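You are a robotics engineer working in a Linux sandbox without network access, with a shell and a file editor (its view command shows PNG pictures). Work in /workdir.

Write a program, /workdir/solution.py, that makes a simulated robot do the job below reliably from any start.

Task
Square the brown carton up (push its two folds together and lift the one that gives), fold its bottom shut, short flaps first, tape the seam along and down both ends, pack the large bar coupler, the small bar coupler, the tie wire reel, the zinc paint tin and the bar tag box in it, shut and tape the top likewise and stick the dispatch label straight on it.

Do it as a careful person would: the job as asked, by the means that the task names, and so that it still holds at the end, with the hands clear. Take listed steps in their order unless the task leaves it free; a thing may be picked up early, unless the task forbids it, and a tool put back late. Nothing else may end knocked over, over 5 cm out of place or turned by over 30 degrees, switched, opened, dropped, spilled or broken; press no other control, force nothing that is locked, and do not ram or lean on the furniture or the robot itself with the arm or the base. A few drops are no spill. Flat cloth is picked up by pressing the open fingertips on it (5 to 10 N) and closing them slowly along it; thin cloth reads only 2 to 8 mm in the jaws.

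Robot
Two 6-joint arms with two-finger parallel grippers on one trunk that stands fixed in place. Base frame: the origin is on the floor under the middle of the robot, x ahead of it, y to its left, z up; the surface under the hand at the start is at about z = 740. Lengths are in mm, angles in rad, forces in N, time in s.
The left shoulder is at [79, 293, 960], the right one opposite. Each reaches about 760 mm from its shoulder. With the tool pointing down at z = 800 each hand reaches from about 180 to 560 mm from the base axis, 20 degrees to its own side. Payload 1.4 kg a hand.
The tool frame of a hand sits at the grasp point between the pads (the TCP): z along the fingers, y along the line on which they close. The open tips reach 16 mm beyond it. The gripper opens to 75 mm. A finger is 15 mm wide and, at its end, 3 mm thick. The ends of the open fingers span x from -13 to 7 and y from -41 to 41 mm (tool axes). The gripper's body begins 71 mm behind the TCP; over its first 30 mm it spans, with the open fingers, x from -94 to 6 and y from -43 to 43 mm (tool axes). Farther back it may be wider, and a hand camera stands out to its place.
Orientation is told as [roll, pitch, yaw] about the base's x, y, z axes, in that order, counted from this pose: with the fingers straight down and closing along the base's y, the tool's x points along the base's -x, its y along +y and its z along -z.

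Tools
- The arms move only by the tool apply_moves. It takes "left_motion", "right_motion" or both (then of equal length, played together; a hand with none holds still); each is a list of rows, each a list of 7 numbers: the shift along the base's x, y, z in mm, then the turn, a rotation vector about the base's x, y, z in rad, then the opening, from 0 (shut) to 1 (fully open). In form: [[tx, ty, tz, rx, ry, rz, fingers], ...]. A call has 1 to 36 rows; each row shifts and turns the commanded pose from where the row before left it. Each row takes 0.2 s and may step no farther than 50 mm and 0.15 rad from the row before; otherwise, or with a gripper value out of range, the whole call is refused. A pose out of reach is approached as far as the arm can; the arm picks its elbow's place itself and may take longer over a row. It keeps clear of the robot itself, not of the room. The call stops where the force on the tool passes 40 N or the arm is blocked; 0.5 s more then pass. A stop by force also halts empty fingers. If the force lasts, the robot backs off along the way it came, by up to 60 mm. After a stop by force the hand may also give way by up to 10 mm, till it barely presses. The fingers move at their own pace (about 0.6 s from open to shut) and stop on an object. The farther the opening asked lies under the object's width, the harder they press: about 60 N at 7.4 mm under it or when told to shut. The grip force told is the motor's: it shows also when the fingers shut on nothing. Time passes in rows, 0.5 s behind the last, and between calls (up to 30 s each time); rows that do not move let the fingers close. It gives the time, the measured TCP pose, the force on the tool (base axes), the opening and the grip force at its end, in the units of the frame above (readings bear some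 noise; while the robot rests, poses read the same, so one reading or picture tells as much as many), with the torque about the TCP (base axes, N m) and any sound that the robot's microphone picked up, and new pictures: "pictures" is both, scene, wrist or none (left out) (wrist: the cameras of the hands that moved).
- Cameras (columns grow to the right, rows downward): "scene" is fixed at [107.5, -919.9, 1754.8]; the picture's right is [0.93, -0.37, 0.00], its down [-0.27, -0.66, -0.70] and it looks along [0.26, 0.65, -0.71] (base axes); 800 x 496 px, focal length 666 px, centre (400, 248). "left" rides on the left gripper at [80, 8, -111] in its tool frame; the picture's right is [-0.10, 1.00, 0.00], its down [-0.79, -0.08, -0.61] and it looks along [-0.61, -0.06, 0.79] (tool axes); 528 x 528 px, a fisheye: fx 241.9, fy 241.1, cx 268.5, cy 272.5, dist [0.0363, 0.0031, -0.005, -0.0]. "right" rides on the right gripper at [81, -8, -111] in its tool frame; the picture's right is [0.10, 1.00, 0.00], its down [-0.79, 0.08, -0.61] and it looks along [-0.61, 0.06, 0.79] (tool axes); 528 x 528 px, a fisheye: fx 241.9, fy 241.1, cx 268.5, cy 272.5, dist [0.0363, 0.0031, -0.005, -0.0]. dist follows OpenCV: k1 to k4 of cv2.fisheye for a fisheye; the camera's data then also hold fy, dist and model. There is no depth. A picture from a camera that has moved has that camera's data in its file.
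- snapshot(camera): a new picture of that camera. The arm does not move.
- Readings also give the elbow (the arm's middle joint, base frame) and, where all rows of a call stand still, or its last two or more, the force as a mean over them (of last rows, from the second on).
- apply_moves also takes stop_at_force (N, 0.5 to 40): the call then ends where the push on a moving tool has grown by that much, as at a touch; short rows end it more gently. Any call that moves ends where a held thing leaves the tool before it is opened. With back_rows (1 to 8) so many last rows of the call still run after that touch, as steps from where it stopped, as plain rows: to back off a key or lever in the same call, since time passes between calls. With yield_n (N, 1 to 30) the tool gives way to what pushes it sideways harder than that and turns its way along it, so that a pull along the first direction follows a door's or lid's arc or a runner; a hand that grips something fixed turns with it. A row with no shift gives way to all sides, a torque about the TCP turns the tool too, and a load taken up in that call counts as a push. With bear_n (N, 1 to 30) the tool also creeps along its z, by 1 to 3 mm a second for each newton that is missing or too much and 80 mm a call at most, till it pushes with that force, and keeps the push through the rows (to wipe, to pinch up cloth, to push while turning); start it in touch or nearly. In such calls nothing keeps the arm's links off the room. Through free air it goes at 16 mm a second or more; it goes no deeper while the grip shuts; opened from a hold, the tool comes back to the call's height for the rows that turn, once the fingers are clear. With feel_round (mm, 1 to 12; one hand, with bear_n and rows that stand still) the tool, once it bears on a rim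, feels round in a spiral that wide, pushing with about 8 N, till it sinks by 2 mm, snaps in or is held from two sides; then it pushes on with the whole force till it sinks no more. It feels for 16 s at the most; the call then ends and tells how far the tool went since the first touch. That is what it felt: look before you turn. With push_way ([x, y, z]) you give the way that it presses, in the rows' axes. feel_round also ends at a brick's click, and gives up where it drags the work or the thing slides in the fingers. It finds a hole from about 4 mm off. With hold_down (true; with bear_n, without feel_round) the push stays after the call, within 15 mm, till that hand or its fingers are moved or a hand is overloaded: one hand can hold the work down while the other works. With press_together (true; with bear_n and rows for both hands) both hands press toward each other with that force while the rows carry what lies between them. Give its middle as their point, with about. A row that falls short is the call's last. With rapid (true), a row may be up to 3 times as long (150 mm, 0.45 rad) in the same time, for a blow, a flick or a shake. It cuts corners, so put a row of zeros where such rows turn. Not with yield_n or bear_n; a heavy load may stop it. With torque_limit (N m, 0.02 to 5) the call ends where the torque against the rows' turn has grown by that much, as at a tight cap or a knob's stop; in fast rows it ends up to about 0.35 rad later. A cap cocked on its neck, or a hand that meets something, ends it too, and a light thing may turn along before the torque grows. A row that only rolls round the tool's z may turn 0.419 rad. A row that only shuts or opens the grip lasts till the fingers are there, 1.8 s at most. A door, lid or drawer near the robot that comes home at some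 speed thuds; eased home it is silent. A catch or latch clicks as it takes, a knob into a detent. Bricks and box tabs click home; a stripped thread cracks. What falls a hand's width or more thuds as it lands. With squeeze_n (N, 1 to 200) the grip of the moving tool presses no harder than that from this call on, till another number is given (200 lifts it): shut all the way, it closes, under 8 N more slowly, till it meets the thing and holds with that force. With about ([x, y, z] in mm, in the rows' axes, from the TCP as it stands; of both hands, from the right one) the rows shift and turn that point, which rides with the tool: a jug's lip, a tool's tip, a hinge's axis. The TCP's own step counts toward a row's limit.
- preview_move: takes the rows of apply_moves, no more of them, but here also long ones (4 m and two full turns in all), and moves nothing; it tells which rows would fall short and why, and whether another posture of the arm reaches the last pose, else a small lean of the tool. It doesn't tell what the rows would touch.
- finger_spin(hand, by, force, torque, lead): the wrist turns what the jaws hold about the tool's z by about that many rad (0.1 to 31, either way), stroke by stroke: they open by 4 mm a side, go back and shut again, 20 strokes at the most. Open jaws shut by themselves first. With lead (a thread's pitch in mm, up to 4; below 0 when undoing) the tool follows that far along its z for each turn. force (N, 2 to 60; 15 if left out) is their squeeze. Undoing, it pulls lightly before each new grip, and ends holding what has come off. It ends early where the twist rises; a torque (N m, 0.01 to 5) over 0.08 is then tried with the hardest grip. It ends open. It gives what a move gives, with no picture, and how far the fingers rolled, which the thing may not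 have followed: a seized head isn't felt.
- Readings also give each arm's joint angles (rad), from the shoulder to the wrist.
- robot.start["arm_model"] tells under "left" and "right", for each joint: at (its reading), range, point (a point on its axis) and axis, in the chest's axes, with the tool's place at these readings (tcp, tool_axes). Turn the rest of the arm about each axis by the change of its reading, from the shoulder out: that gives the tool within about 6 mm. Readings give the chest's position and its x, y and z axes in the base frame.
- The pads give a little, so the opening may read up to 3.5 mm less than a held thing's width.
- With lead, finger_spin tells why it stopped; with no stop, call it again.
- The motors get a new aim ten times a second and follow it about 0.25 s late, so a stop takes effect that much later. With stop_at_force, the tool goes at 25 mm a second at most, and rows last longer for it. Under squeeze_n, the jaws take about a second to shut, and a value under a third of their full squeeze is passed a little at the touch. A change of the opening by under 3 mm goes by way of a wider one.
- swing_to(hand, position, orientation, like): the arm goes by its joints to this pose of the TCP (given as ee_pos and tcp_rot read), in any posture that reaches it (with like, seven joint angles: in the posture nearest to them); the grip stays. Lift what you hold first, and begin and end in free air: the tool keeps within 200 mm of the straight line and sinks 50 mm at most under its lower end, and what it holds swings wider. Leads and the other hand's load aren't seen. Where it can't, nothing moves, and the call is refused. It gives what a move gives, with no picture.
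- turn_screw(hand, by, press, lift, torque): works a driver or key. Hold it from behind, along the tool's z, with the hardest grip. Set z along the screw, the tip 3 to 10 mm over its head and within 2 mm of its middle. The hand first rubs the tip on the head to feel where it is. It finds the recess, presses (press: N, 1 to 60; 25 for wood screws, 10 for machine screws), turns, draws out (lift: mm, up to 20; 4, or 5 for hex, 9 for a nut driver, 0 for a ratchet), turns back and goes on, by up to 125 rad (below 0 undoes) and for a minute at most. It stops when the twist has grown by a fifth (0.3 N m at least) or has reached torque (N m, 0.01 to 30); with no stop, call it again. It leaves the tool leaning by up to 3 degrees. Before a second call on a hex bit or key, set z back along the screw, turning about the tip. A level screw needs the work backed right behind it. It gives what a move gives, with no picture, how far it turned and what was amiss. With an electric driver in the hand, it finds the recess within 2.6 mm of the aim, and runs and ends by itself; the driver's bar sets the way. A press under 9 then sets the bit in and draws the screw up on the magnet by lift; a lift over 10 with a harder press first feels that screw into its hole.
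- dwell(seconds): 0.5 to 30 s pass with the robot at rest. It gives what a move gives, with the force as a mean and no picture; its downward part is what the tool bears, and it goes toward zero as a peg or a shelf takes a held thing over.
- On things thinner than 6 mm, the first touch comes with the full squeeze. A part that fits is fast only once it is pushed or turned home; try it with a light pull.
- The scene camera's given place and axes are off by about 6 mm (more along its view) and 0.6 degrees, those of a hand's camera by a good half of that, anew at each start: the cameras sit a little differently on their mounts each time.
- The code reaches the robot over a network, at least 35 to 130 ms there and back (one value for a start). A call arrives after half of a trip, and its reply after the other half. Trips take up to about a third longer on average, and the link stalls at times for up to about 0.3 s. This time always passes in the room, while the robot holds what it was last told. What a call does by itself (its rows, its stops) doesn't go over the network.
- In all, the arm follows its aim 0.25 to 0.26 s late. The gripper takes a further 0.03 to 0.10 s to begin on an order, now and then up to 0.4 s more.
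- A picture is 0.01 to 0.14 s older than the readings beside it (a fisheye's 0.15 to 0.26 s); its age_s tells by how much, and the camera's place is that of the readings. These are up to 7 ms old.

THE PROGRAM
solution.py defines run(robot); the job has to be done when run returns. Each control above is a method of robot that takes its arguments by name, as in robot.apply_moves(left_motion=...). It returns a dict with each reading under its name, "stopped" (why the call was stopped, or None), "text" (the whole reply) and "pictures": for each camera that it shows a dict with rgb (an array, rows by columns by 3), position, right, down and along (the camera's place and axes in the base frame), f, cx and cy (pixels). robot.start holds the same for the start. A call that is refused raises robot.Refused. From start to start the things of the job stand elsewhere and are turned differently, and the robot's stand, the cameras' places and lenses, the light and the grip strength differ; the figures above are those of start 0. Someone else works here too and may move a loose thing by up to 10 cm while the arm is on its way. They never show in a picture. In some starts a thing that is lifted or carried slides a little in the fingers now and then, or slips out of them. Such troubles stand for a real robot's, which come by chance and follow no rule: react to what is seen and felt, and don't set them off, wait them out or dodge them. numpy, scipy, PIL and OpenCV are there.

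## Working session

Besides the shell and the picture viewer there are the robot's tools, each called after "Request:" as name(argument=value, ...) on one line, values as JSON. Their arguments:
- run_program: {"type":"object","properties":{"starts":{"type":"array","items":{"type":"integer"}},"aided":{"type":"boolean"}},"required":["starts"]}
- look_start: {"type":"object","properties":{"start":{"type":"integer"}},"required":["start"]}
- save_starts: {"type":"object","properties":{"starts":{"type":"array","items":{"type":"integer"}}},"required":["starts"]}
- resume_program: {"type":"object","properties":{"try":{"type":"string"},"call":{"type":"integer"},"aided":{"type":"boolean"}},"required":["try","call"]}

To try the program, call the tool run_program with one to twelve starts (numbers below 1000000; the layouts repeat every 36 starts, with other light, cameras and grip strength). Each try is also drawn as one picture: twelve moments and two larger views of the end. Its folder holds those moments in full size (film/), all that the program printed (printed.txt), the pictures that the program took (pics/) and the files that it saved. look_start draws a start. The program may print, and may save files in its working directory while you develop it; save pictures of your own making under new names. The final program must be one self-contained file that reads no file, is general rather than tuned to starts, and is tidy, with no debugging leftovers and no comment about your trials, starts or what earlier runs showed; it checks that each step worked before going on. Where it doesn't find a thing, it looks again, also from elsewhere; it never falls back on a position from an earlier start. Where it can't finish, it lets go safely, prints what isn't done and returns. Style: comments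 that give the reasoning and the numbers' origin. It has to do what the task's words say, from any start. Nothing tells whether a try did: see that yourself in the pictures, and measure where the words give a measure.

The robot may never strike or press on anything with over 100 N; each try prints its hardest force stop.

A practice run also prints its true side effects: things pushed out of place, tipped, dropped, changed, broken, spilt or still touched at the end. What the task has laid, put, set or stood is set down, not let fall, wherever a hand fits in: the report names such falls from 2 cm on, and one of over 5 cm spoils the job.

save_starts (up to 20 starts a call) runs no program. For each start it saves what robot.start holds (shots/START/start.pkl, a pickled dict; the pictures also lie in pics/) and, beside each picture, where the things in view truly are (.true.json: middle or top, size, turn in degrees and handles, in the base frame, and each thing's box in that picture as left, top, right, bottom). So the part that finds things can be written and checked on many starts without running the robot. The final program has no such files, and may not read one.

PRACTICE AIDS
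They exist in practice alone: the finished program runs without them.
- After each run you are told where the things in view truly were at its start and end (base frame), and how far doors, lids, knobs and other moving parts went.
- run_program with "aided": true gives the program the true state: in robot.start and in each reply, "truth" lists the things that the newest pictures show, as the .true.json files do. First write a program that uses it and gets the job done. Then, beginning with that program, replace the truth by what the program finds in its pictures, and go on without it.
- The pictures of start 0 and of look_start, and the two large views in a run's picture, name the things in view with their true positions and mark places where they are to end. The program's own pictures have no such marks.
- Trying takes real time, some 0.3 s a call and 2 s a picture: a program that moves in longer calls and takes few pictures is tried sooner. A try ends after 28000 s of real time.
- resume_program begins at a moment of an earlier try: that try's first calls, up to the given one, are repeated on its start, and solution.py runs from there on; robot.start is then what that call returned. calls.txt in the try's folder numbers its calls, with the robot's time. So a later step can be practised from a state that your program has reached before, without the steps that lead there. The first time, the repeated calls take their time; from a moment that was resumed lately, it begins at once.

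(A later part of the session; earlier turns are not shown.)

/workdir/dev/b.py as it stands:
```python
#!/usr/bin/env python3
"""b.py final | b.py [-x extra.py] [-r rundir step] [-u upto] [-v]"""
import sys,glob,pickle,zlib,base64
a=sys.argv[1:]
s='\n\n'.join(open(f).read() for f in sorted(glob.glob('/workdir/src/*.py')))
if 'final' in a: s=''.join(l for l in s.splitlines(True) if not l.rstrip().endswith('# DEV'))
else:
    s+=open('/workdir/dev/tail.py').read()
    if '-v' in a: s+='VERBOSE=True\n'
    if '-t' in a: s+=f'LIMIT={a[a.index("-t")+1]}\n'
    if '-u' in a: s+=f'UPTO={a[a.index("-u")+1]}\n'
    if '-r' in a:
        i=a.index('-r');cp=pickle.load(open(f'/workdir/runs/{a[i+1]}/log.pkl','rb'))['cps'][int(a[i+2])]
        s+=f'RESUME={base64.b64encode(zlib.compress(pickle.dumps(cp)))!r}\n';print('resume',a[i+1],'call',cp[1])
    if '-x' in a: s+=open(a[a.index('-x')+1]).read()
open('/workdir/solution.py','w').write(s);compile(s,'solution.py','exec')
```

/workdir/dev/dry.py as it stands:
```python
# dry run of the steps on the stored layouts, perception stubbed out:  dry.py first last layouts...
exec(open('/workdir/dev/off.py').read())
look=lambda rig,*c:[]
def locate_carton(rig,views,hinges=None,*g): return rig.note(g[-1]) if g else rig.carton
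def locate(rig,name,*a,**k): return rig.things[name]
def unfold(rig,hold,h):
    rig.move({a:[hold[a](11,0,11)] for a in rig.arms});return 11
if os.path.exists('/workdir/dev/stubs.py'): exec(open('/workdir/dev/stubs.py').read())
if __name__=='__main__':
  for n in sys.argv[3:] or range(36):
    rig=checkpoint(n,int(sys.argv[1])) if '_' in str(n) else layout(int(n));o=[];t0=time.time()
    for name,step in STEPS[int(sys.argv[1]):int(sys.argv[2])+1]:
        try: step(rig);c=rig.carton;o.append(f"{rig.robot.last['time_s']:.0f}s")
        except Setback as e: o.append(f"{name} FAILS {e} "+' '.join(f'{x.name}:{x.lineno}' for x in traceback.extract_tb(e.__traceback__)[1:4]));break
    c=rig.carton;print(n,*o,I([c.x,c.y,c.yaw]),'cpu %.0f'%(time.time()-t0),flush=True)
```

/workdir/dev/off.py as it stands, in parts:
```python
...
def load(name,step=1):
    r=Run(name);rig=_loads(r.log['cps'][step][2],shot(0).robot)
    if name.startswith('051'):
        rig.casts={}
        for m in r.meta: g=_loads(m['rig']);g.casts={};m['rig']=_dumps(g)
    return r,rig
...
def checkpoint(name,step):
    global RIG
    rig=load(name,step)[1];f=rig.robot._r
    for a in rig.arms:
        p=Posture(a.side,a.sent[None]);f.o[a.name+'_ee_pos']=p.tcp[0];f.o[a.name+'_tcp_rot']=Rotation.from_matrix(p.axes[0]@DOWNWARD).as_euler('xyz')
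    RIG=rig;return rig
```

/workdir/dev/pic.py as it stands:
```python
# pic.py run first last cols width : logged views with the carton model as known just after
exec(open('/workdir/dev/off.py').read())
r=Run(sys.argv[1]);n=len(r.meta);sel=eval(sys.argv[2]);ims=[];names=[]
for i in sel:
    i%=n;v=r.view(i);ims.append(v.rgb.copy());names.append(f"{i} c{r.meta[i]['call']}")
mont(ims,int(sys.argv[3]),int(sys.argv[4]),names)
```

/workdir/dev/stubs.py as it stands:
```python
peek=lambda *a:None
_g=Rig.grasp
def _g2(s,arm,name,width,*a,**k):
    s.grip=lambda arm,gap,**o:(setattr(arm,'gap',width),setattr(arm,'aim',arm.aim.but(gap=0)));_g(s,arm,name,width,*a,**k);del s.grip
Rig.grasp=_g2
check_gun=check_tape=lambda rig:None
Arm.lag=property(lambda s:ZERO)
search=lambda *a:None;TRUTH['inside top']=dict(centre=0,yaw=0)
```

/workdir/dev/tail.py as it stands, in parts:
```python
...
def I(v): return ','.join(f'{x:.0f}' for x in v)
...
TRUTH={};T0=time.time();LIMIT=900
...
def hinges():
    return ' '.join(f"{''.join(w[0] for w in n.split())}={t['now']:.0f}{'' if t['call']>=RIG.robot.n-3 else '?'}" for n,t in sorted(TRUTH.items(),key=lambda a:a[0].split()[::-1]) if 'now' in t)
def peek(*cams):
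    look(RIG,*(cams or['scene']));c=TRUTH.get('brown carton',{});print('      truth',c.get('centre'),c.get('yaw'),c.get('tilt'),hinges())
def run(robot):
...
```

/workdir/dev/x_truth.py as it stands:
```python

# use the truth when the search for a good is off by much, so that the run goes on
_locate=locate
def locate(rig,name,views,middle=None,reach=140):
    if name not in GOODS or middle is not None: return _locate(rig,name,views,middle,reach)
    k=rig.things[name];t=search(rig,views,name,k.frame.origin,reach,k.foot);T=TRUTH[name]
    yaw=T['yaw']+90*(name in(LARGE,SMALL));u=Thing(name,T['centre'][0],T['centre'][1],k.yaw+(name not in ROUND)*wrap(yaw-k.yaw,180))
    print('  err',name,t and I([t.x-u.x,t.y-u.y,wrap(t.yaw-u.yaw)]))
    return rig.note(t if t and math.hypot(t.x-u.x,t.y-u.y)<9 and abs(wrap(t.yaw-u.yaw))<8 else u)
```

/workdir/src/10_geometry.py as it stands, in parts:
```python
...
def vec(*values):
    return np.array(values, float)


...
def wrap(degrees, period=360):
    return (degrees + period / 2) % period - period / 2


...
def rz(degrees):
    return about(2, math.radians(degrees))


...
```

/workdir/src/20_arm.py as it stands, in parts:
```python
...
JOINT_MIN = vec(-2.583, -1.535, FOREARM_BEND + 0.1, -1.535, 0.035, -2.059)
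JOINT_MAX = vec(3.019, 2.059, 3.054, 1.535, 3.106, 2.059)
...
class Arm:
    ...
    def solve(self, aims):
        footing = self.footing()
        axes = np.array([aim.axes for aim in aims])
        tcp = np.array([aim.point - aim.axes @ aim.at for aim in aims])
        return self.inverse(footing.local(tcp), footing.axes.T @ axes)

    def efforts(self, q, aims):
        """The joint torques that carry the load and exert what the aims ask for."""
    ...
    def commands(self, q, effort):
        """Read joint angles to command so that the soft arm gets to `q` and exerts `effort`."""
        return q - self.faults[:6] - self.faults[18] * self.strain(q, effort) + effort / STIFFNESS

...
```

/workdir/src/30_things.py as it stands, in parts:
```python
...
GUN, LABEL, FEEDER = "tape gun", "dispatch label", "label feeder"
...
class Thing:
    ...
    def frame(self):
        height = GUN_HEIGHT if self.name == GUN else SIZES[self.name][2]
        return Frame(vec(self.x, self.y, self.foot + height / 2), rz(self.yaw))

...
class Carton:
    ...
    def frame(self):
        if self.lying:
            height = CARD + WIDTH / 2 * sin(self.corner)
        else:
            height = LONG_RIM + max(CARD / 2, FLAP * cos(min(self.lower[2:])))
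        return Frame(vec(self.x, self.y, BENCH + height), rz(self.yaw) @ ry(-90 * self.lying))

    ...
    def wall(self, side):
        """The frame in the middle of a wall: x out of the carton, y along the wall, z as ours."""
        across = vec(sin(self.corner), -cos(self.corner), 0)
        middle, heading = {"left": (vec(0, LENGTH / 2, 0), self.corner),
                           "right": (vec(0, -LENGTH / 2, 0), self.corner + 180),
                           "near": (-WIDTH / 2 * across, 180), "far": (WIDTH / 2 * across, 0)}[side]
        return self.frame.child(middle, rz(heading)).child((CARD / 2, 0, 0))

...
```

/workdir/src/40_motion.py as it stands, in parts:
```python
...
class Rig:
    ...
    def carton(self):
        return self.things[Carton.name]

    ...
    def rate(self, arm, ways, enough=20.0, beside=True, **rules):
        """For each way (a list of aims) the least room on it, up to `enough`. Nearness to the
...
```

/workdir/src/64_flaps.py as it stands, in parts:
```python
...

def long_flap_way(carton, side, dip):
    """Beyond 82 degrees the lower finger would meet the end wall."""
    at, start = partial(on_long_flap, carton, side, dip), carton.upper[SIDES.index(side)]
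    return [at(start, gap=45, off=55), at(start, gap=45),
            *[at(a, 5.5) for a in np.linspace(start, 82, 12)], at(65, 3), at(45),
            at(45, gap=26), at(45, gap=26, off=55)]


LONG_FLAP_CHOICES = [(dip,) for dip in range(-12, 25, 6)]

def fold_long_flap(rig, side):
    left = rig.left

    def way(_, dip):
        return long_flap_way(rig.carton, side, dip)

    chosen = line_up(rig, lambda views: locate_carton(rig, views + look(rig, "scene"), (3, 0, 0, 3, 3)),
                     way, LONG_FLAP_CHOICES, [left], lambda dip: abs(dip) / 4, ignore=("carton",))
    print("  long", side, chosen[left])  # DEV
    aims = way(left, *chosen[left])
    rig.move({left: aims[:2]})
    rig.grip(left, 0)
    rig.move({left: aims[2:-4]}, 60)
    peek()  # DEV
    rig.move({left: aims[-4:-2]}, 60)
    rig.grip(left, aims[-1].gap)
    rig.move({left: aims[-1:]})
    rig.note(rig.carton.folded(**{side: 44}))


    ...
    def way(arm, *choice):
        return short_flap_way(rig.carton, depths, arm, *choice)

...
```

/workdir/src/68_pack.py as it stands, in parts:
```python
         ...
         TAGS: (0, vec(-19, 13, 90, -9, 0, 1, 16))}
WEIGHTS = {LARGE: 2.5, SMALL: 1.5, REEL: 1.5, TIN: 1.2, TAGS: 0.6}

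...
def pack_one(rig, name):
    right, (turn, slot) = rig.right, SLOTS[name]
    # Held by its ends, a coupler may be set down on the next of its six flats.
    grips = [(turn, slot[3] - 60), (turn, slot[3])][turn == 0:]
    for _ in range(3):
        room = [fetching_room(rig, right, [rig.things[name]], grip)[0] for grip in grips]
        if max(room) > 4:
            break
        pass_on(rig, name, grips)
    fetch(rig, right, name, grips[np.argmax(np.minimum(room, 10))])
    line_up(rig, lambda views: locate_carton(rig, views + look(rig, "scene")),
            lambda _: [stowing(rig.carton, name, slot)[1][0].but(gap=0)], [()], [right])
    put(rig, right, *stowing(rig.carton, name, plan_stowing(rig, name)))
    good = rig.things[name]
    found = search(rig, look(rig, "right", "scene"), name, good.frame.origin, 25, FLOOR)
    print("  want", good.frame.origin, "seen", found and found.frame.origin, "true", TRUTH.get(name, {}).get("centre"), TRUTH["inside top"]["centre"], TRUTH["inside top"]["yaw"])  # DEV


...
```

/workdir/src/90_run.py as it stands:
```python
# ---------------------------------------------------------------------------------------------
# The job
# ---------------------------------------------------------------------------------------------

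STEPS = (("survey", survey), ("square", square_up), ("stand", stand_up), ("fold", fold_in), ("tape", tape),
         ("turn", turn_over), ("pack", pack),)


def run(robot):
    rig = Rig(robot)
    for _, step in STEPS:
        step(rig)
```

Request:
resume_program(try="067_start2", call=169, aided=true)

```text
start 2: the program ran to its end; ended at 379 s after 31 calls; force stops 0; side effects: none; picture: runs/070_start2/film.png
truly, at the start (base frame, mm): brown carton middle [410.0, -145.0, 742.0], turned -90.0 degrees; large bar coupler middle [311.0, 214.0, 756.0], turned -173.0 degrees; brown carton inside top [365.0, -145.0, 828.0], turned -90.0 degrees; small bar coupler middle [423.0, 61.0, 753.0], turned 125.0 degrees; tie wire reel middle [285.0, 31.0, 755.0], turned -175.0 degrees; zinc paint tin middle [405.0, 250.0, 760.0], turned 73.0 degrees; bar tag box middle [418.0, 147.0, 755.0], turned -172.0 degrees; dispatch label middle [555.0, 70.0, 815.0], turned -90.0 degrees; brown carton left bottom flap middle [320.0, -110.0, 749.0], turned to 0.0 degrees (shut 90.0, open 0.0); brown carton front bottom flap middle [316.0, -145.0, 742.0], turned to 0.0 degrees (shut 90.0, open 0.0); brown carton left wall middle [410.0, -110.0, 749.0], turned to 2.0 degrees (shut 90.0, open 0.0); brown carton left top flap middle [500.0, -110.0, 749.0], turned to 0.0 degrees (shut 90.0, open 0.0); brown carton back bottom flap middle [316.0, -315.0, 752.0], turned to 0.0 degrees (shut 90.0, open 0.0); brown carton front top flap middle [504.0, -145.0, 742.0], turned to 0.0 degrees (shut 90.0, open 0.0); brown carton back wall middle [410.0, -315.0, 752.0], turned to 178.0 degrees (shut 90.0, open 0.0); brown carton back top flap middle [504.0, -315.0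, 752.0], turned to 0.0 degrees (shut 90.0, open 0.0)
truly, at the end (base frame, mm): brown carton middle [547.0, -127.0, 792.0], turned -84.0 degrees; large bar coupler middle [458.0, -235.0, 763.0], turned -83.0 degrees; brown carton inside top [461.0, -136.0, 748.0], turned -84.0 degrees; small bar coupler middle [423.0, 61.0, 753.0], turned 125.0 degrees; tie wire reel middle [285.0, 31.0, 755.0], turned -175.0 degrees; zinc paint tin middle [405.0, 250.0, 760.0], turned 73.0 degrees; bar tag box middle [418.0, 147.0, 755.0], turned -172.0 degrees; dispatch label middle [555.0, 70.0, 815.0], turned -90.0 degrees; brown carton right top flap middle [474.0, -259.0, 882.0], turned to 1.4 degrees (shut 90.0, open 0.0); brown carton back top flap middle [376.0, -152.0, 886.0], turned to 0.7 degrees (shut 90.0, open 0.0); brown carton front top flap middle [547.0, -127.0, 886.0], turned to 0.3 degrees (shut 90.0, open 0.0); brown carton right wall middle [474.0, -261.0, 792.0], turned to 87.7 degrees (shut 90.0, open 0.0); brown carton back wall middle [375.0, -152.0, 792.0], turned to 92.3 degrees (shut 90.0, open 0.0); brown carton left top flap middle [449.0, -19.0, 882.0], turned to 1.4 degrees (shut 90.0, open 0.0); brown carton right bottom flap middle [468.0, -218.0, 746.0], turned to 90.0 degrees (shut 90.0, open 0.0); brown carton back bottom flap middle [418.0, -147.0, 742.0], turned to 90.1 degrees (shut 90.0, open 0.0)
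truly, parts that move: brown carton left bottom flap turns from 90 (shut) to 0 (open) degrees: 0 at the start, 0 to 90 on the way, 90 at the end; brown carton front bottom flap turns from 90 (shut) to 0 (open) degrees: 0 at the start, 0 to 90.2 on the way, 90.2 at the end; brown carton left wall turns from 90 (shut) to 0 (open) degrees: 2 at the start, 2 to 87.7 on the way, 87.7 at the end; brown carton left top flap turns from 90 (shut) to 0 (open) degrees: 0 at the start, 0 to 1.5 on the way, 1.4 at the end; brown carton back bottom flap turns from 90 (shut) to 0 (open) degrees: 0 at the start, 0 to 90.1 on the way, 90.1 at the end; brown carton front top flap turns from 90 (shut) to 0 (open) degrees: 0 at the start, 0 to 1 on the way, 0.3 at the end; brown carton back wall turns from 90 (shut) to 0 (open) degrees: 178 at the start, 92.3 to 178 on the way, 92.3 at the end; brown carton back top flap turns from 90 (shut) to 0 (open) degrees: 0 at the start, 0 to 0.7 on the way, 0.7 at the end
```

```bash
cd /workdir; dev/o | grep -v "settle\|fetch l\|put l" | cut -c1-170
```

```text
# 070_start2
== 6 pack call 169 t 321.7 pics 0 cpu 1 wall 0
  shift large bar coupler (0, 0) 300,120,165,40
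  search large bar coupler 0.63 0.47 38 [-3.1  3.2  0.1]
  err large bar coupler None
  grasp large bar coupler 36.6 of 37
  search large bar coupler 0.50 0.13 38 [ 0.5 -0.7  2.1]
  err large bar coupler None
 187 fetch r at 295,122,793 lag -1,1,2 0,0,0 F -0,-0,2 gap 75.0
 189 fetch r at 296,122,758 lag -0,1,2 0,-0,0 F -0,-1,3 gap 75.0
  grasp large bar coupler 59.8 of 60
 191 fetch r at 295,121,832 lag -1,0,-4 -0,0,0 F 0,1,-3 gap 59.8
  match 0.86 0.93 195 [ 460.2 -139.1    5.6   92.3   -0.     0.    -0.    -0. ] [-0.3 -2.3 -1.1 -0. ]
  stow large bar coupler 10,8 -14,-97,91,36,-2,3,8
 195 put r at 458,-228,810 lag -0,0,1 0,0,0 F -1,-1,-3 gap 59.8
 196 put r at 454,-237,764 lag -2,0,0 0,1,0 F -1,-1,1 gap 59.8
 198 put r at 457,-227,978 lag -1,2,-1 -0,0,-0 F -1,-0,-1 gap 67.8
  search large bar coupler 0.23 0.35 18 [-0.3 -4.  -0. ]
Traceback (most recent call last):
  File "solution.py", line 2362, in run
    if i<min(UPTO,len(STEPS)): STEPS[i][1](rig)
                               ~~~~~~~~~~~^^^^^
  File "solution.py", line 2282, in pack
    pack_one(rig, name)
    ~~~~~~~~^^^^^^^^^^^
  File "solution.py", line 2276, in pack_one
    print("  want", good.frame.origin, "seen", found and found.frame.origin, "true", TRUTH.get(name, {}).get("centre"), TRUTH["inside top"]["centre"], TRUTH["inside top"]
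                                                                                                                        ~~~~~^^^^^^^^^^^^^^
KeyError: 'inside top'
08:53
```

```bash
cd /workdir; python3 - <<'E'
p='src/68_pack.py';s=open(p).read()
s=s.replace(''', TRUTH["inside top"]["centre"], TRUTH["inside top"]["yaw"])''',''', true_carton())''').replace("LARGE: 2.5,","LARGE: 3.2,")
open(p,'w').write(s)
p='dev/tail.py';s=open(p).read()
s=s.replace("def peek(*cams):","""def true_carton():
    c=TRUTH.get('brown carton')
    if not c: return None
    d=rz(c['yaw']+90)[:,0];d*=np.sign(d@(vec(*c['centre'])-RIG.carton.frame.origin));return I([*(vec(*c['centre'])-86.7*d)[:2],wrap(c['yaw']+90,180),c['tilt']])
def peek(*cams):""").replace("print('      truth',c.get('centre'),c.get('yaw'),c.get('tilt'),hinges())","print('      truth',true_carton(),hinges())")
open(p,'w').write(s)
E
python3 dev/b.py -v -t 1500 -r 067_start2 6 -x dev/x_truth.py
```

```text
resume 067_start2 call 169
```

Request:
resume_program(try="067_start2", call=169, aided=true)

```text
start 2: the program ran to its end; ended at 577 s after 138 calls; force stops 0; side effects: none; picture: runs/071_start2/film.png
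truly, at the start (base frame, mm): brown carton middle [410.0, -145.0, 742.0], turned -90.0 degrees; large bar coupler middle [311.0, 214.0, 756.0], turned -173.0 degrees; brown carton inside top [365.0, -145.0, 828.0], turned -90.0 degrees; small bar coupler middle [423.0, 61.0, 753.0], turned 125.0 degrees; tie wire reel middle [285.0, 31.0, 755.0], turned -175.0 degrees; zinc paint tin middle [405.0, 250.0, 760.0], turned 73.0 degrees; bar tag box middle [418.0, 147.0, 755.0], turned -172.0 degrees; dispatch label middle [555.0, 70.0, 815.0], turned -90.0 degrees; brown carton left bottom flap middle [320.0, -110.0, 749.0], turned to 0.0 degrees (shut 90.0, open 0.0); brown carton front bottom flap middle [316.0, -145.0, 742.0], turned to 0.0 degrees (shut 90.0, open 0.0); brown carton left wall middle [410.0, -110.0, 749.0], turned to 2.0 degrees (shut 90.0, open 0.0); brown carton left top flap middle [500.0, -110.0, 749.0], turned to 0.0 degrees (shut 90.0, open 0.0); brown carton back bottom flap middle [316.0, -315.0, 752.0], turned to 0.0 degrees (shut 90.0, open 0.0); brown carton front top flap middle [504.0, -145.0, 742.0], turned to 0.0 degrees (shut 90.0, open 0.0); brown carton back wall middle [410.0, -315.0, 752.0], turned to 178.0 degrees (shut 90.0, open 0.0); brown carton back top flap middle [504.0, -315.0, 752.0], turned to 0.0 degrees (shut 90.0, open 0.0)
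truly, at the end (base frame, mm): brown carton middle [549.0, -125.0, 792.0], turned -84.0 degrees; large bar coupler middle [460.0, -237.0, 763.0], turned -79.0 degrees; brown carton inside top [463.0, -135.0, 748.0], turned -84.0 degrees; small bar coupler middle [500.0, -114.0, 759.0], turned 6.0 degrees; tie wire reel middle [520.0, -176.0, 762.0], turned -144.0 degrees; zinc paint tin middle [447.0, -194.0, 767.0], turned -98.0 degrees; bar tag box middle [445.0, -130.0, 761.0], turned -83.0 degrees; dispatch label middle [555.0, 70.0, 815.0], turned -90.0 degrees; brown carton back top flap middle [378.0, -151.0, 886.0], turned to 0.6 degrees (shut 90.0, open 0.0); brown carton left top flap middle [450.0, -18.0, 882.0], turned to 1.4 degrees (shut 90.0, open 0.0); brown carton front top flap middle [548.0, -126.0, 886.0], turned to 0.9 degrees (shut 90.0, open 0.0); brown carton right top flap middle [476.0, -258.0, 882.0], turned to 1.4 degrees (shut 90.0, open 0.0); brown carton back wall middle [377.0, -151.0, 792.0], turned to 92.3 degrees (shut 90.0, open 0.0); brown carton left wall middle [450.0, -17.0, 792.0], turned to 87.7 degrees (shut 90.0, open 0.0); brown carton right wall middle [476.0, -259.0, 792.0], turned to 87.7 degrees (shut 90.0, open 0.0); brown carton left bottom flap middle [456.0, -60.0, 746.0], turned to 89.9 degrees (shut 90.0, open 0.0)
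truly, parts that move: brown carton left bottom flap turns from 90 (shut) to 0 (open) degrees: 0 at the start, 0 to 90 on the way, 89.9 at the end; brown carton front bottom flap turns from 90 (shut) to 0 (open) degrees: 0 at the start, 0 to 90.2 on the way, 90.2 at the end; brown carton left wall turns from 90 (shut) to 0 (open) degrees: 2 at the start, 2 to 87.7 on the way, 87.7 at the end; brown carton left top flap turns from 90 (shut) to 0 (open) degrees: 0 at the start, 0 to 1.5 on the way, 1.4 at the end; brown carton back bottom flap turns from 90 (shut) to 0 (open) degrees: 0 at the start, 0 to 90.1 on the way, 90 at the end; brown carton front top flap turns from 90 (shut) to 0 (open) degrees: 0 at the start, 0 to 1 on the way, 0.9 at the end; brown carton back wall turns from 90 (shut) to 0 (open) degrees: 178 at the start, 92.3 to 178 on the way, 92.3 at the end; brown carton back top flap turns from 90 (shut) to 0 (open) degrees: 0 at the start, 0 to 0.7 on the way, 0.6 at the end
```

```bash
cd /workdir; dev/o | grep -v "settle\|fetch l\|put l" | cut -c1-170
```

```text
# 071_start2
== 6 pack call 169 t 321.7 pics 0 cpu 1 wall 0
  shift large bar coupler (0, 0) 300,120,165,40
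  search large bar coupler 0.63 0.45 38 [-3.2  3.2  0.2]
  err large bar coupler None
  grasp large bar coupler 36.6 of 37
  search large bar coupler 0.51 0.13 38 [0.4 1.6 0.1]
  err large bar coupler None
 187 fetch r at 295,121,794 lag -1,0,3 0,0,0 F -0,-0,1 gap 75.0
 190 fetch r at 295,122,757 lag -1,1,1 -0,-0,0 F -1,-3,4 gap 74.9
  grasp large bar coupler 59.8 of 60
 192 fetch r at 299,124,837 lag 3,3,1 0,-0,-0 F 0,1,-3 gap 59.8
  match 0.87 0.90 186 [ 459.8 -139.5    5.7   92.3   -0.     0.     0.    -0. ] [ 0.6 -3.1 -0.4 -0. ]
  stow large bar coupler 10,8 -14,-97,92,36,-2,4,7
 196 put r at 460,-231,812 lag 0,-1,3 -0,0,0 F -0,0,-2 gap 59.8
 198 put r at 453,-237,764 lag -2,-0,-0 -0,1,0 F -0,1,1 gap 59.8
 200 put r at 459,-229,976 lag 0,1,-3 0,0,-0 F 1,1,0 gap 67.8
  search large bar coupler 0.23 0.46 24 [-0.7 -2.2 -2. ]
  want [ 455.6 -237.3  763. ] seen None true [458.0, -236.0, 763.0] 461,-136,6,90
  shift small bar coupler (90, -36) 300,120,165,28
  search small bar coupler 0.71 1.00 28 [-2.6  4.  -1.2]
  err small bar coupler -2,3,-0
  grasp small bar coupler 49.8 of 50
  search small bar coupler 0.67 1.00 30 [ 0.1 -1.2  8.4]
  err small bar coupler -6,4,-1
 218 fetch r at 290,121,783 lag -1,0,1 -0,-0,0 F -0,-3,-0 gap 50.0
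 219 fetch r at 291,119,755 lag -0,-1,2 -0,-0,0 F -1,-3,0 gap 50.0
  grasp small bar coupler 29.4 of 30
 221 fetch r at 291,121,833 lag 0,0,-0 -0,-0,0 F 1,1,-1 gap 29.4
  match 0.88 0.80 223 [ 460.2 -139.4    5.6   92.3    0.     0.    -0.    -0. ] [ 1.6 -4.   1.4  0. ]
  stow small bar coupler 11,11 35,24,91,-4,-15,-12,-8
 225 put r at 482,-122,810 lag 0,-1,2 -0,-0,-0 F -0,-0,-1 gap 29.4
 227 put r at 492,-109,762 lag -1,3,-1 1,0,-0 F 0,0,-1 gap 29.4
 229 put r at 480,-119,977 lag -1,2,-1 -0,0,1 F 2,0,0 gap 38.4
  search small bar coupler 0.67 0.97 34 [ 0.9  0.3 -0.5]
  want [ 492.6 -112.1  760. ] seen [ 496.4 -111.9  760. ] true [498.0, -115.0, 759.0] 461,-136,6,90
  search tie wire reel 0.56 1.00 30 [-1.4 -1.6  0. ]
  err tie wire reel -4,1,0
 234 fetch r at 280,32,789 lag -0,0,1 0,-0,0 F -1,-2,0 gap 75.0
 235 fetch r at 280,33,756 lag -1,1,1 0,-0,0 F 0,1,0 gap 75.0
  grasp tie wire reel 54.5 of 56
 237 fetch r at 281,33,832 lag 0,1,-3 -0,-0,0 F -0,0,-2 gap 54.5
  match 0.84 0.76 220 [ 459.5 -139.2    5.9   92.3    0.     0.     0.    -0. ] [ 2.3 -4.1 -0.3 -0. ]
  stow tie wire reel 11,9 50,-43,129,20,-10,-10,2
 241 put r at 501,-177,810 lag -3,-1,-2 0,1,-0 F 1,0,-1 gap 54.5
 244 put r at 514,-176,767 lag 0,1,-0 0,0,0 F -0,-0,-0 gap 54.5
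 246 put r at 506,-175,986 lag 3,1,5 -0,-0,-0 F 0,1,0 gap 64.3
  search tie wire reel 0.16 0.80 17 [-0.7 -2.4  0. ]
  want [ 513.7 -176.8  762. ] seen None true [520.0, -176.0, 762.0] 463,-134,6,90
  shift zinc paint tin (0, 0) 300,0,0,40
  search zinc paint tin 0.50 0.97 34 [1.6 1.1 0. ]
  err zinc paint tin -3,1,0
  grasp zinc paint tin 51.0 of 52
  search zinc paint tin 0.39 1.00 34 [ 1.9 -0.8  0. ]
  err zinc paint tin -6,0,0
 265 fetch r at 288,1,803 lag -2,1,0 -0,0,0 F -0,0,1 gap 72.0
 267 fetch r at 289,-1,761 lag -1,-1,1 -0,0,-0 F -1,-1,1 gap 72.0
  grasp zinc paint tin 51.0 of 52
 269 fetch r at 290,-0,838 lag 0,0,-2 0,0,-0 F -0,1,-2 gap 51.0
  match 0.82 0.82 219 [ 461.5 -138.1    6.1   92.3   -0.     0.     0.    -0. ] [ 1.3 -2.8 -1.9 -0. ]
  stow zinc paint tin 8,7 -21,-50,87,18,-2,3,10
 273 put r at 449,-179,813 lag -0,1,0 0,0,-0 F -2,-1,-1 gap 51.0
 274 put r at 444,-191,766 lag -2,-0,-2 -0,1,0 F 1,0,1 gap 51.0
 276 put r at 448,-179,983 lag -1,1,-0 -0,0,0 F 2,0,-0 gap 60.0
  search zinc paint tin 0.55 0.67 30 [ 0.6 -1.8  0. ]
  want [ 446.4 -190.1  767. ] seen [ 448.2 -190.6  767. ] true [448.0, -192.0, 767.0] 463,-134,6,90
  shift bar tag box (0, -12) 340,80,0,39
  search bar tag box 0.79 1.00 50 [-3.5  1.   1.7]
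  err bar tag box -2,0,-0
  grasp bar tag box 43.2 of 45
  search bar tag box 0.80 0.74 50 [ 1.5 -0.1  0.5]
  err bar tag box 7,3,0
 295 fetch r at 345,83,788 lag -1,1,0 -0,-0,0 F 1,0,-0 gap 65.0
 296 fetch r at 346,83,757 lag -1,1,2 -0,-0,0 F 0,1,0 gap 65.0
  grasp bar tag box 43.3 of 45
 298 fetch r at 347,82,834 lag 1,-0,-1 -0,0,0 F 1,-1,-0 gap 43.3
  match 0.82 0.88 222 [ 462.4 -138.5    6.5   92.3    0.     0.     0.    -0. ] [ 1.6  2.2  1.  -0. ]
  stow bar tag box 4,4 -19,15,90,-7,0,2,16
 302 put r at 443,-111,807 lag 1,0,-1 0,0,0 F 0,1,-1 gap 43.3
 303 put r at 441,-123,763 lag -0,4,1 1,0,0 F 0,1,4 gap 43.3
 305 put r at 440,-110,974 lag -2,1,-3 -0,0,0 F 2,1,1 gap 53.4
  search bar tag box 0.64 0.85 61 [ 0.5 -3.6 -0.9]
  want [ 441.8 -126.2  762. ] seen [ 445.5 -126.6  762. ] true [445.0, -130.0, 761.0] 463,-134,6,90
== 7 END call 307 t 576.5 pics 29 cpu 14 wall 322
08:59
```

```bash
cd /workdir; python3 - <<'E'
p='src/90_run.py';s=open(p).read()
s=s.replace('("pack", pack),)','("pack", pack), ("fold top", partial(fold_in, packed=True)), ("tape top", tape))')
open(p,'w').write(s)
E
python3 dev/dry.py 7 8 071_start2; python3 dev/b.py -v -t 1500 -r 071_start2 7; python3 dev/pic.py 071_start2 "[-2,-1,-4,-3]" 4 400
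```

```text
  short dict_values([(100, 30, 82), (75, 30, 15)])
071_start2 fold top FAILS the left hand has no room (-109 mm at best) fold_in:98 fold_long_flap:59 line_up:9 462,-138,6 cpu 2
resume 071_start2 call 307
```

View /workdir/tmp/a.png

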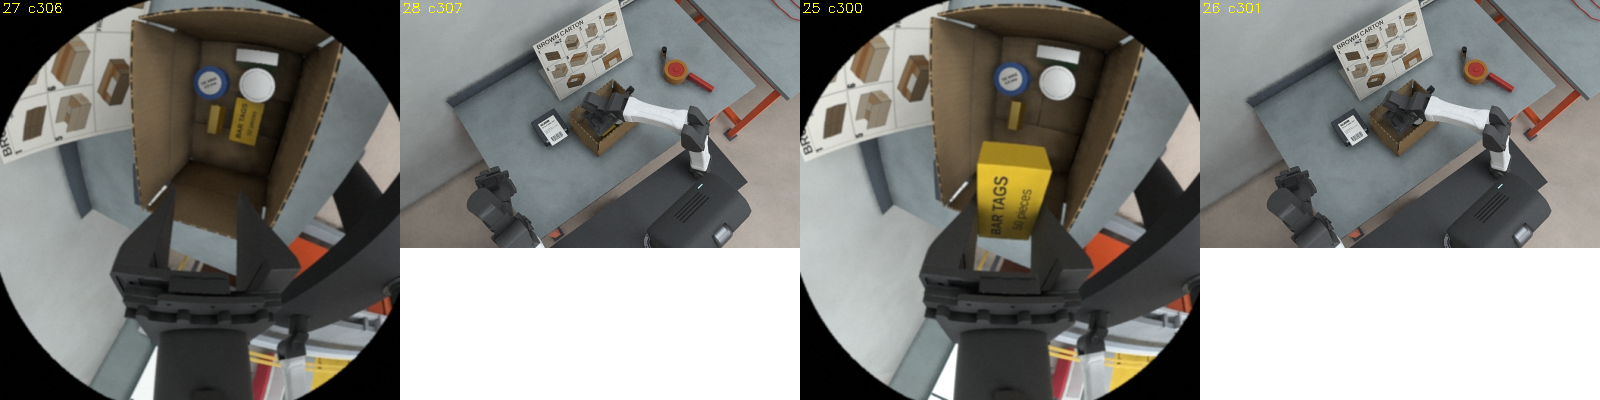

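```bash
cd /workdir; cat > tmp/t.py <<'E'
exec(open('/workdir/dev/off.py').read())
rig=checkpoint('071_start2',7);L=rig.left;c=rig.carton
print(np.degrees(JOINT_MIN),np.degrees(JOINT_MAX),np.degrees(L.faults[:6]),rig.things[FEEDER])
for side in('far','near'):
  for dip in (-6,0,6,12,18,24,30):
    w=long_flap_way(c,side,dip)
    print(side,dip,I(rig.rate(L,[[a] for a in w],ignore=('carton',),beside=False)),'|',I(rig.rate(L,[w],ignore=('carton',FEEDER),beside=False)))
w=long_flap_way(c,'far',6);q=L.solve(w)[0];print(np.degrees(L.commands(q,L.efforts(q,w)))[::3])
E
python3 tmp/t.py
```

```text
[-148.   -87.9   19.5  -87.9    2.  -118. ] [173.  118.  175.   87.9 178.  118. ] [-0.1  0.9  0.   1.7 -1.2 -0.9] Thing(name='label feeder', x=np.float64(576.5157116971387), y=np.float64(71.36667032331792), yaw=np.float64(-176.49349319019427), foot=740.0)
far -6 -153,-28,-28,-26,-24,-22,-19,-15,-11,-113,-127,-131,-129,-122,-163,-172,-172,-338 | -338
far 0 8,-14,-14,-13,-11,-9,-7,-5,-2,1,5,8,6,-109,7,-2,-2,10 | -109
far 6 20,0,0,1,3,4,5,7,9,10,12,13,9,-115,13,9,9,20 | -115
far 12 20,15,15,16,17,18,19,19,19,19,19,19,11,-123,19,19,19,20 | -123
far 18 20,20,20,20,20,20,20,20,20,20,20,20,13,-126,20,20,20,20 | -126
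far 24 20,20,20,20,20,20,20,20,20,20,20,20,16,-121,20,20,20,20 | -121
far 30 20,20,20,20,20,20,20,20,20,20,20,20,19,-104,20,20,20,20 | -104
near -6 -545,-380,-290,-263,-238,-214,-191,-170,-150,-132,-116,-102,4,4,-115,-240,-240,-373 | -545
near 0 -161,6,14,17,18,20,20,20,20,20,19,17,16,13,16,12,12,4 | -161
near 6 20,20,20,20,20,20,20,20,20,20,20,20,20,8,20,20,20,20 | 20
near 12 20,20,20,20,20,20,20,20,20,20,20,20,20,6,20,20,20,20 | 20
near 18 20,20,20,20,20,20,20,20,20,20,20,20,20,7,20,20,20,20 | 20
near 24 20,20,20,20,20,20,20,20,20,20,20,20,17,7,20,20,20,20 | 13
near 30 20,20,20,20,20,20,20,20,20,20,20,20,14,6,20,20,20,20 | 8
[[ 13.7  41.3 103.6 -41.5  22.1 -14. ]
 [ 20.8  45.4 103.3 -41.   30.7 -16.5]
 [ 23.7  42.2 115.7 -53.4  35.4 -36.5]
 [ 26.4  45.  123.9 -68.2  39.4 -56.4]
 [ 28.3  53.6 126.1 -82.6  41.9 -75.9]
 [ 25.6  41.5 120.6 -68.3  37.6 -49.1]]
```

```bash
cd /workdir; python3 - <<'E'
p='src/64_flaps.py';s=open(p).read()
s=s.replace("def long_flap_way(carton, side, dip):","def long_flap_way(carton, side, dip, depth):").replace("np.linspace(start, 82, 12)","np.linspace(start, depth, 12)")
s=s.replace('''    """Beyond 82 degrees the lower finger would meet the end wall."""
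''','')
s=s.replace("LONG_FLAP_CHOICES = [(dip,) for dip in range(-12, 25, 6)]","""# Beyond a depth of 82 degrees the lower finger would meet the end wall.
LONG_FLAP_CHOICES = list(itertools.product(range(-12, 31, 6), (82, 79, 76)))""")
s=s.replace("""    def way(_, dip):
        return long_flap_way(rig.carton, side, dip)""","""    def way(_, *choice):
        return long_flap_way(rig.carton, side, *choice)""")
s=s.replace("lambda dip: abs(dip) / 4, ignore","lambda dip, depth: abs(dip) / 4 - 3 * depth,\n                     ignore")
open(p,'w').write(s)
E
python3 dev/dry.py 7 8 071_start2; python3 dev/b.py -v -t 1500 -r 071_start2 7
```

```text
  short dict_values([(100, 30, 82), (75, 30, 15)])
  long far (12, 79)
  long near (6, 82)
  gun 14
  grasp tape gun 20.0 of 20
  shut (30, 45)
  steady (0, 40, -50, 65, -60)
  gun back Thing(name='tape gun', x=np.float64(365.0617299493965), y=np.float64(-606.1944431776093), yaw=np.float64(10.341176797974867), foot=740.0) Thing(name='tape gun', x=np.float64(381.2817477993156), y=np.float64(-636.8779685455343), yaw=np.float64(24.341176797974867), foot=740.0)
071_start2 50s 145s 462,-138,6 cpu 8
resume 071_start2 call 307
```

Request:
resume_program(try="071_start2", call=307, aided=true)

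```text
start 2: the program ran to its end; ended at 636 s after 38 calls; force stops 0; side effects: none; picture: runs/072_start2/film.png
truly, at the start (base frame, mm): brown carton middle [410.0, -145.0, 742.0], turned -90.0 degrees; large bar coupler middle [311.0, 214.0, 756.0], turned -173.0 degrees; brown carton inside top [365.0, -145.0, 828.0], turned -90.0 degrees; small bar coupler middle [423.0, 61.0, 753.0], turned 125.0 degrees; tie wire reel middle [285.0, 31.0, 755.0], turned -175.0 degrees; zinc paint tin middle [405.0, 250.0, 760.0], turned 73.0 degrees; bar tag box middle [418.0, 147.0, 755.0], turned -172.0 degrees; dispatch label middle [555.0, 70.0, 815.0], turned -90.0 degrees; brown carton left bottom flap middle [320.0, -110.0, 749.0], turned to 0.0 degrees (shut 90.0, open 0.0); brown carton front bottom flap middle [316.0, -145.0, 742.0], turned to 0.0 degrees (shut 90.0, open 0.0); brown carton left wall middle [410.0, -110.0, 749.0], turned to 2.0 degrees (shut 90.0, open 0.0); brown carton left top flap middle [500.0, -110.0, 749.0], turned to 0.0 degrees (shut 90.0, open 0.0); brown carton back bottom flap middle [316.0, -315.0, 752.0], turned to 0.0 degrees (shut 90.0, open 0.0); brown carton front top flap middle [504.0, -145.0, 742.0], turned to 0.0 degrees (shut 90.0, open 0.0); brown carton back wall middle [410.0, -315.0, 752.0], turned to 178.0 degrees (shut 90.0, open 0.0); brown carton back top flap middle [504.0, -315.0, 752.0], turned to 0.0 degrees (shut 90.0, open 0.0)
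truly, at the end (base frame, mm): brown carton middle [552.0, -129.0, 792.0], turned -84.0 degrees; small bar coupler middle [501.0, -116.0, 759.0], turned 9.0 degrees; tie wire reel middle [525.0, -178.0, 762.0], turned -147.0 degrees; dispatch label middle [555.0, 70.0, 815.0], turned -90.0 degrees; brown carton left top flap middle [458.0, -59.0, 842.0], turned to 86.4 degrees (shut 90.0, open 0.0); brown carton right top flap middle [473.0, -216.0, 842.0], turned to 86.7 degrees (shut 90.0, open 0.0); brown carton left wall middle [453.0, -16.0, 792.0], turned to 89.8 degrees (shut 90.0, open 0.0); brown carton right wall middle [477.0, -259.0, 792.0], turned to 89.8 degrees (shut 90.0, open 0.0); brown carton back top flap middle [407.0, -144.0, 875.0], turned to 41.4 degrees (shut 90.0, open 0.0); brown carton right bottom flap middle [473.0, -216.0, 745.0], turned to 89.7 degrees (shut 90.0, open 0.0); brown carton front top flap middle [529.0, -131.0, 880.0], turned to 31.1 degrees (shut 90.0, open 0.0); brown carton back wall middle [379.0, -146.0, 792.0], turned to 90.2 degrees (shut 90.0, open 0.0); label feeder middle [581.0, 70.0, 777.0], turned -90.0 degrees; brown carton back bottom flap middle [422.0, -142.0, 742.0], turned to 90.0 degrees (shut 90.0, open 0.0); brown carton front bottom flap middle [509.0, -133.0, 742.0], turned to 90.0 degrees (shut 90.0, open 0.0); red tape gun middle [455.0, -576.0, 769.0], turned 17.0 degrees
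truly, parts that move: brown carton left bottom flap turns from 90 (shut) to 0 (open) degrees: 0 at the start, 0 to 90 on the way, 89.7 at the end; brown carton front bottom flap turns from 90 (shut) to 0 (open) degrees: 0 at the start, 0 to 90.2 on the way, 90 at the end; brown carton left wall turns from 90 (shut) to 0 (open) degrees: 2 at the start, 2 to 89.8 on the way, 89.8 at the end; brown carton left top flap turns from 90 (shut) to 0 (open) degrees: 0 at the start, 0 to 162.5 on the way, 86.4 at the end; brown carton back bottom flap turns from 90 (shut) to 0 (open) degrees: 0 at the start, 0 to 90.1 on the way, 90 at the end; brown carton front top flap turns from 90 (shut) to 0 (open) degrees: 0 at the start, -0.4 to 79.6 on the way, 31.1 at the end; brown carton back wall turns from 90 (shut) to 0 (open) degrees: 178 at the start, 90.2 to 178 on the way, 90.2 at the end; brown carton back top flap turns from 90 (shut) to 0 (open) degrees: 0 at the start, 0 to 83.8 on the way, 41.4 at the end
```

```bash
cd /workdir; dev/o | grep -v "settle\|heard': 'rip" | cut -c1-150
```

```text
# 072_start2
== 7 fold top call 307 t 576.7 pics 0 cpu 1 wall 0
  match 0.87 0.83 344 [ 461.7 -134.2    5.4   93.7    0.3    0.6    0.    -0. ] [ 2.5  0.1 -1.3  0.8]
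  short dict_values([(100, 30, 82), (75, 30, 15)])
 312 fold_in l at 453,-75,837 lag -1,-0,4 -0,0,-0 F -2,1,5 gap 0.0
 312 fold_in r at 457,-199,838 lag -0,-4,5 -1,-0,-0 F -1,-2,4 gap 0.0
      truth 463,-134,6,90 bbf=90 fbf=90 lbf=90 rbf=90 btf=0 ftf=0 ltf=97 rtf=95 bw=92 lw=88 rw=88
 314 fold_in l at 449,-40,786 lag 0,4,1 1,0,1 F -1,-2,1 gap 0.0
 314 fold_in r at 458,-205,821 lag 0,-7,0 -2,-0,-0 F -0,0,2 gap 0.0
      truth 463,-134,6,90 bbf=90 fbf=90 lbf=90 rbf=90 btf=0 ftf=0 ltf=162 rtf=114 bw=92 lw=88 rw=88
 316 fold_in l at 452,-72,829 lag -2,3,-4 0,1,0 F -0,-0,-0 gap 0.0
 316 fold_in r at 449,-198,839 lag 15,1,6 -0,-3,0 F 3,-1,2 gap 0.0
 317 fold_in l at 445,-3,902 lag 2,2,-2 0,0,0 F 0,-0,-1 gap 0.0
  match 0.85 0.91 306 [ 463.1 -138.8    6.4   92.4   90.    90.    -0.7   -0.4] [-0.8  4.   1.9 -0.5]
  long far (12, 79)
 321 fold_long_flap l at 539,-33,907 lag -0,1,2 -0,0,-0 F -1,1,1 gap 44.5
 323 fold_long_flap l at 474,-41,854 lag -4,-0,-0 0,-1,-1 F -1,2,4 gap 2.6
      truth 464,-135,6,90 bbf=90 fbf=90 lbf=90 rbf=90 btf=0 ftf=80 ltf=90 rtf=94 bw=92 lw=88 rw=88
 325 fold_long_flap l at 494,-37,889 lag -1,2,3 -0,-1,-1 F -1,0,0 gap 2.6
 327 fold_long_flap l at 490,19,886 lag 2,3,-0 -0,0,0 F 1,-0,-1 gap 25.6
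 328 fold_in r at 474,-291,897 lag -1,-0,1 -0,-0,0 F -3,2,-0 gap 0.0
  match 0.86 0.90 316 [ 463.3 -137.6    4.9   91.9   90.    90.     0.1   44.3] [-0.3 -4.3  0.2 -0.4]
  long near (6, 82)
 332 fold_long_flap l at 370,-57,904 lag 1,-0,-0 -0,0,-0 F -0,0,1 gap 44.5
 334 fold_long_flap l at 429,-48,847 lag -1,3,-4 1,3,0 F -1,3,6 gap 2.8
      truth 466,-138,6,90 bbf=90 fbf=90 lbf=90 rbf=90 btf=84 ftf=31 ltf=89 rtf=89 bw=90 lw=90 rw=90
 336 fold_long_flap l at 414,-50,885 lag 1,3,-2 -0,1,0 F 1,0,-0 gap 2.8
 338 fold_long_flap l at 408,3,886 lag -0,1,-1 -0,1,0 F 1,0,-1 gap 25.7
  match 0.89 0.87 589 [ 464.4 -135.8    4.6   91.5   90.    90.    41.7   31.4] [ 0.4 -1.7 -0.9 -1.7]
      truth 466,-138,6,90 bbf=90 fbf=90 lbf=90 rbf=90 btf=41 ftf=31 ltf=86 rtf=87 bw=90 lw=90 rw=90
SETBACK a long flap has sprung back ['fold_in:1878']
 342  l at 408,3,886 lag -0,1,-1 -0,1,0 F 1,0,-1 gap 25.7
 342  r at 475,-292,897 lag -1,-1,0 -0,-0,0 F -0,1,0 gap 0.0
      truth 466,-138,6,90 bbf=90 fbf=90 lbf=90? rbf=90 btf=41 ftf=31 ltf=86 rtf=87 bw=90 lw=90 rw=90
09:07
```

```bash
cd /workdir; cat > dev/tr.py <<'E'
# tr.py run [from]: true hinge angles at each logged view
import pickle,sys
L=pickle.load(open(f'/workdir/runs/{sys.argv[1]}/log.pkl','rb'))
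a=int(sys.argv[2]) if len(sys.argv)>2 else 0;b=int(sys.argv[3]) if len(sys.argv)>3 else 10**9
for i,m in enumerate(L['views']):
    if a<=m['call']<=b: print(i,m['call'],m['camera'],' '.join(f"{''.join(w[0] for w in n.split())}={t['now']:.0f}" for n,t in sorted(m['truth'].items(),key=lambda a:a[0].split()[::-1]) if 'now' in t and t['call']==m['call']))
E
python3 dev/tr.py 072_start2 318; python3 dev/pic.py 072_start2 "[8,9,10,11,12,13]" 3 500
```

```text
5 319 left bbf=90 fbf=90 rbf=90 btf=0 ftf=0 ltf=91 rtf=94 bw=92 lw=88 rw=88
6 320 scene bbf=90 fbf=90 rbf=90 btf=0 ftf=0 ltf=91 rtf=94 bw=92 rw=88
7 324 scene bbf=90 fbf=90 lbf=90 rbf=90 btf=0 ftf=80 ltf=90 rtf=94 bw=92 lw=88 rw=88
8 330 left bbf=90 fbf=90 lbf=90 rbf=90 btf=0 ftf=38 ltf=89 rtf=84 bw=92 lw=88 rw=88
9 331 scene lbf=90 rbf=90 btf=0 ftf=38 ltf=89 rtf=84 bw=92 lw=88 rw=88
10 335 scene bbf=90 fbf=90 lbf=90 rbf=90 btf=84 ftf=31 ltf=89 rtf=89 bw=90 lw=90 rw=90
11 339 scene bbf=90 fbf=90 lbf=90 rbf=90 btf=41 ftf=31 ltf=86 rtf=87 bw=90 lw=90 rw=90
12 340 left bbf=90 fbf=90 rbf=90 btf=41 ftf=31 ltf=86 rtf=87 bw=90 lw=90 rw=90
13 341 right bbf=90 fbf=90 rbf=90 btf=41 ftf=31 ltf=86 rtf=87 bw=90 lw=90 rw=90
14 342 scene bbf=90 fbf=90 rbf=90 btf=41 ftf=31 ltf=86 rtf=87 bw=90 lw=90 rw=90
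15 343 left bbf=90 fbf=90 rbf=90 btf=41 ftf=31 ltf=86 rtf=87 bw=90 lw=90 rw=90
16 344 right bbf=90 fbf=90 rbf=90 btf=41 ftf=31 ltf=86 rtf=87 bw=90 lw=90 rw=90
17 345 scene bbf=90 fbf=90 rbf=90 btf=41 ftf=31 ltf=86 rtf=87 bw=90 lw=90 rw=90
```

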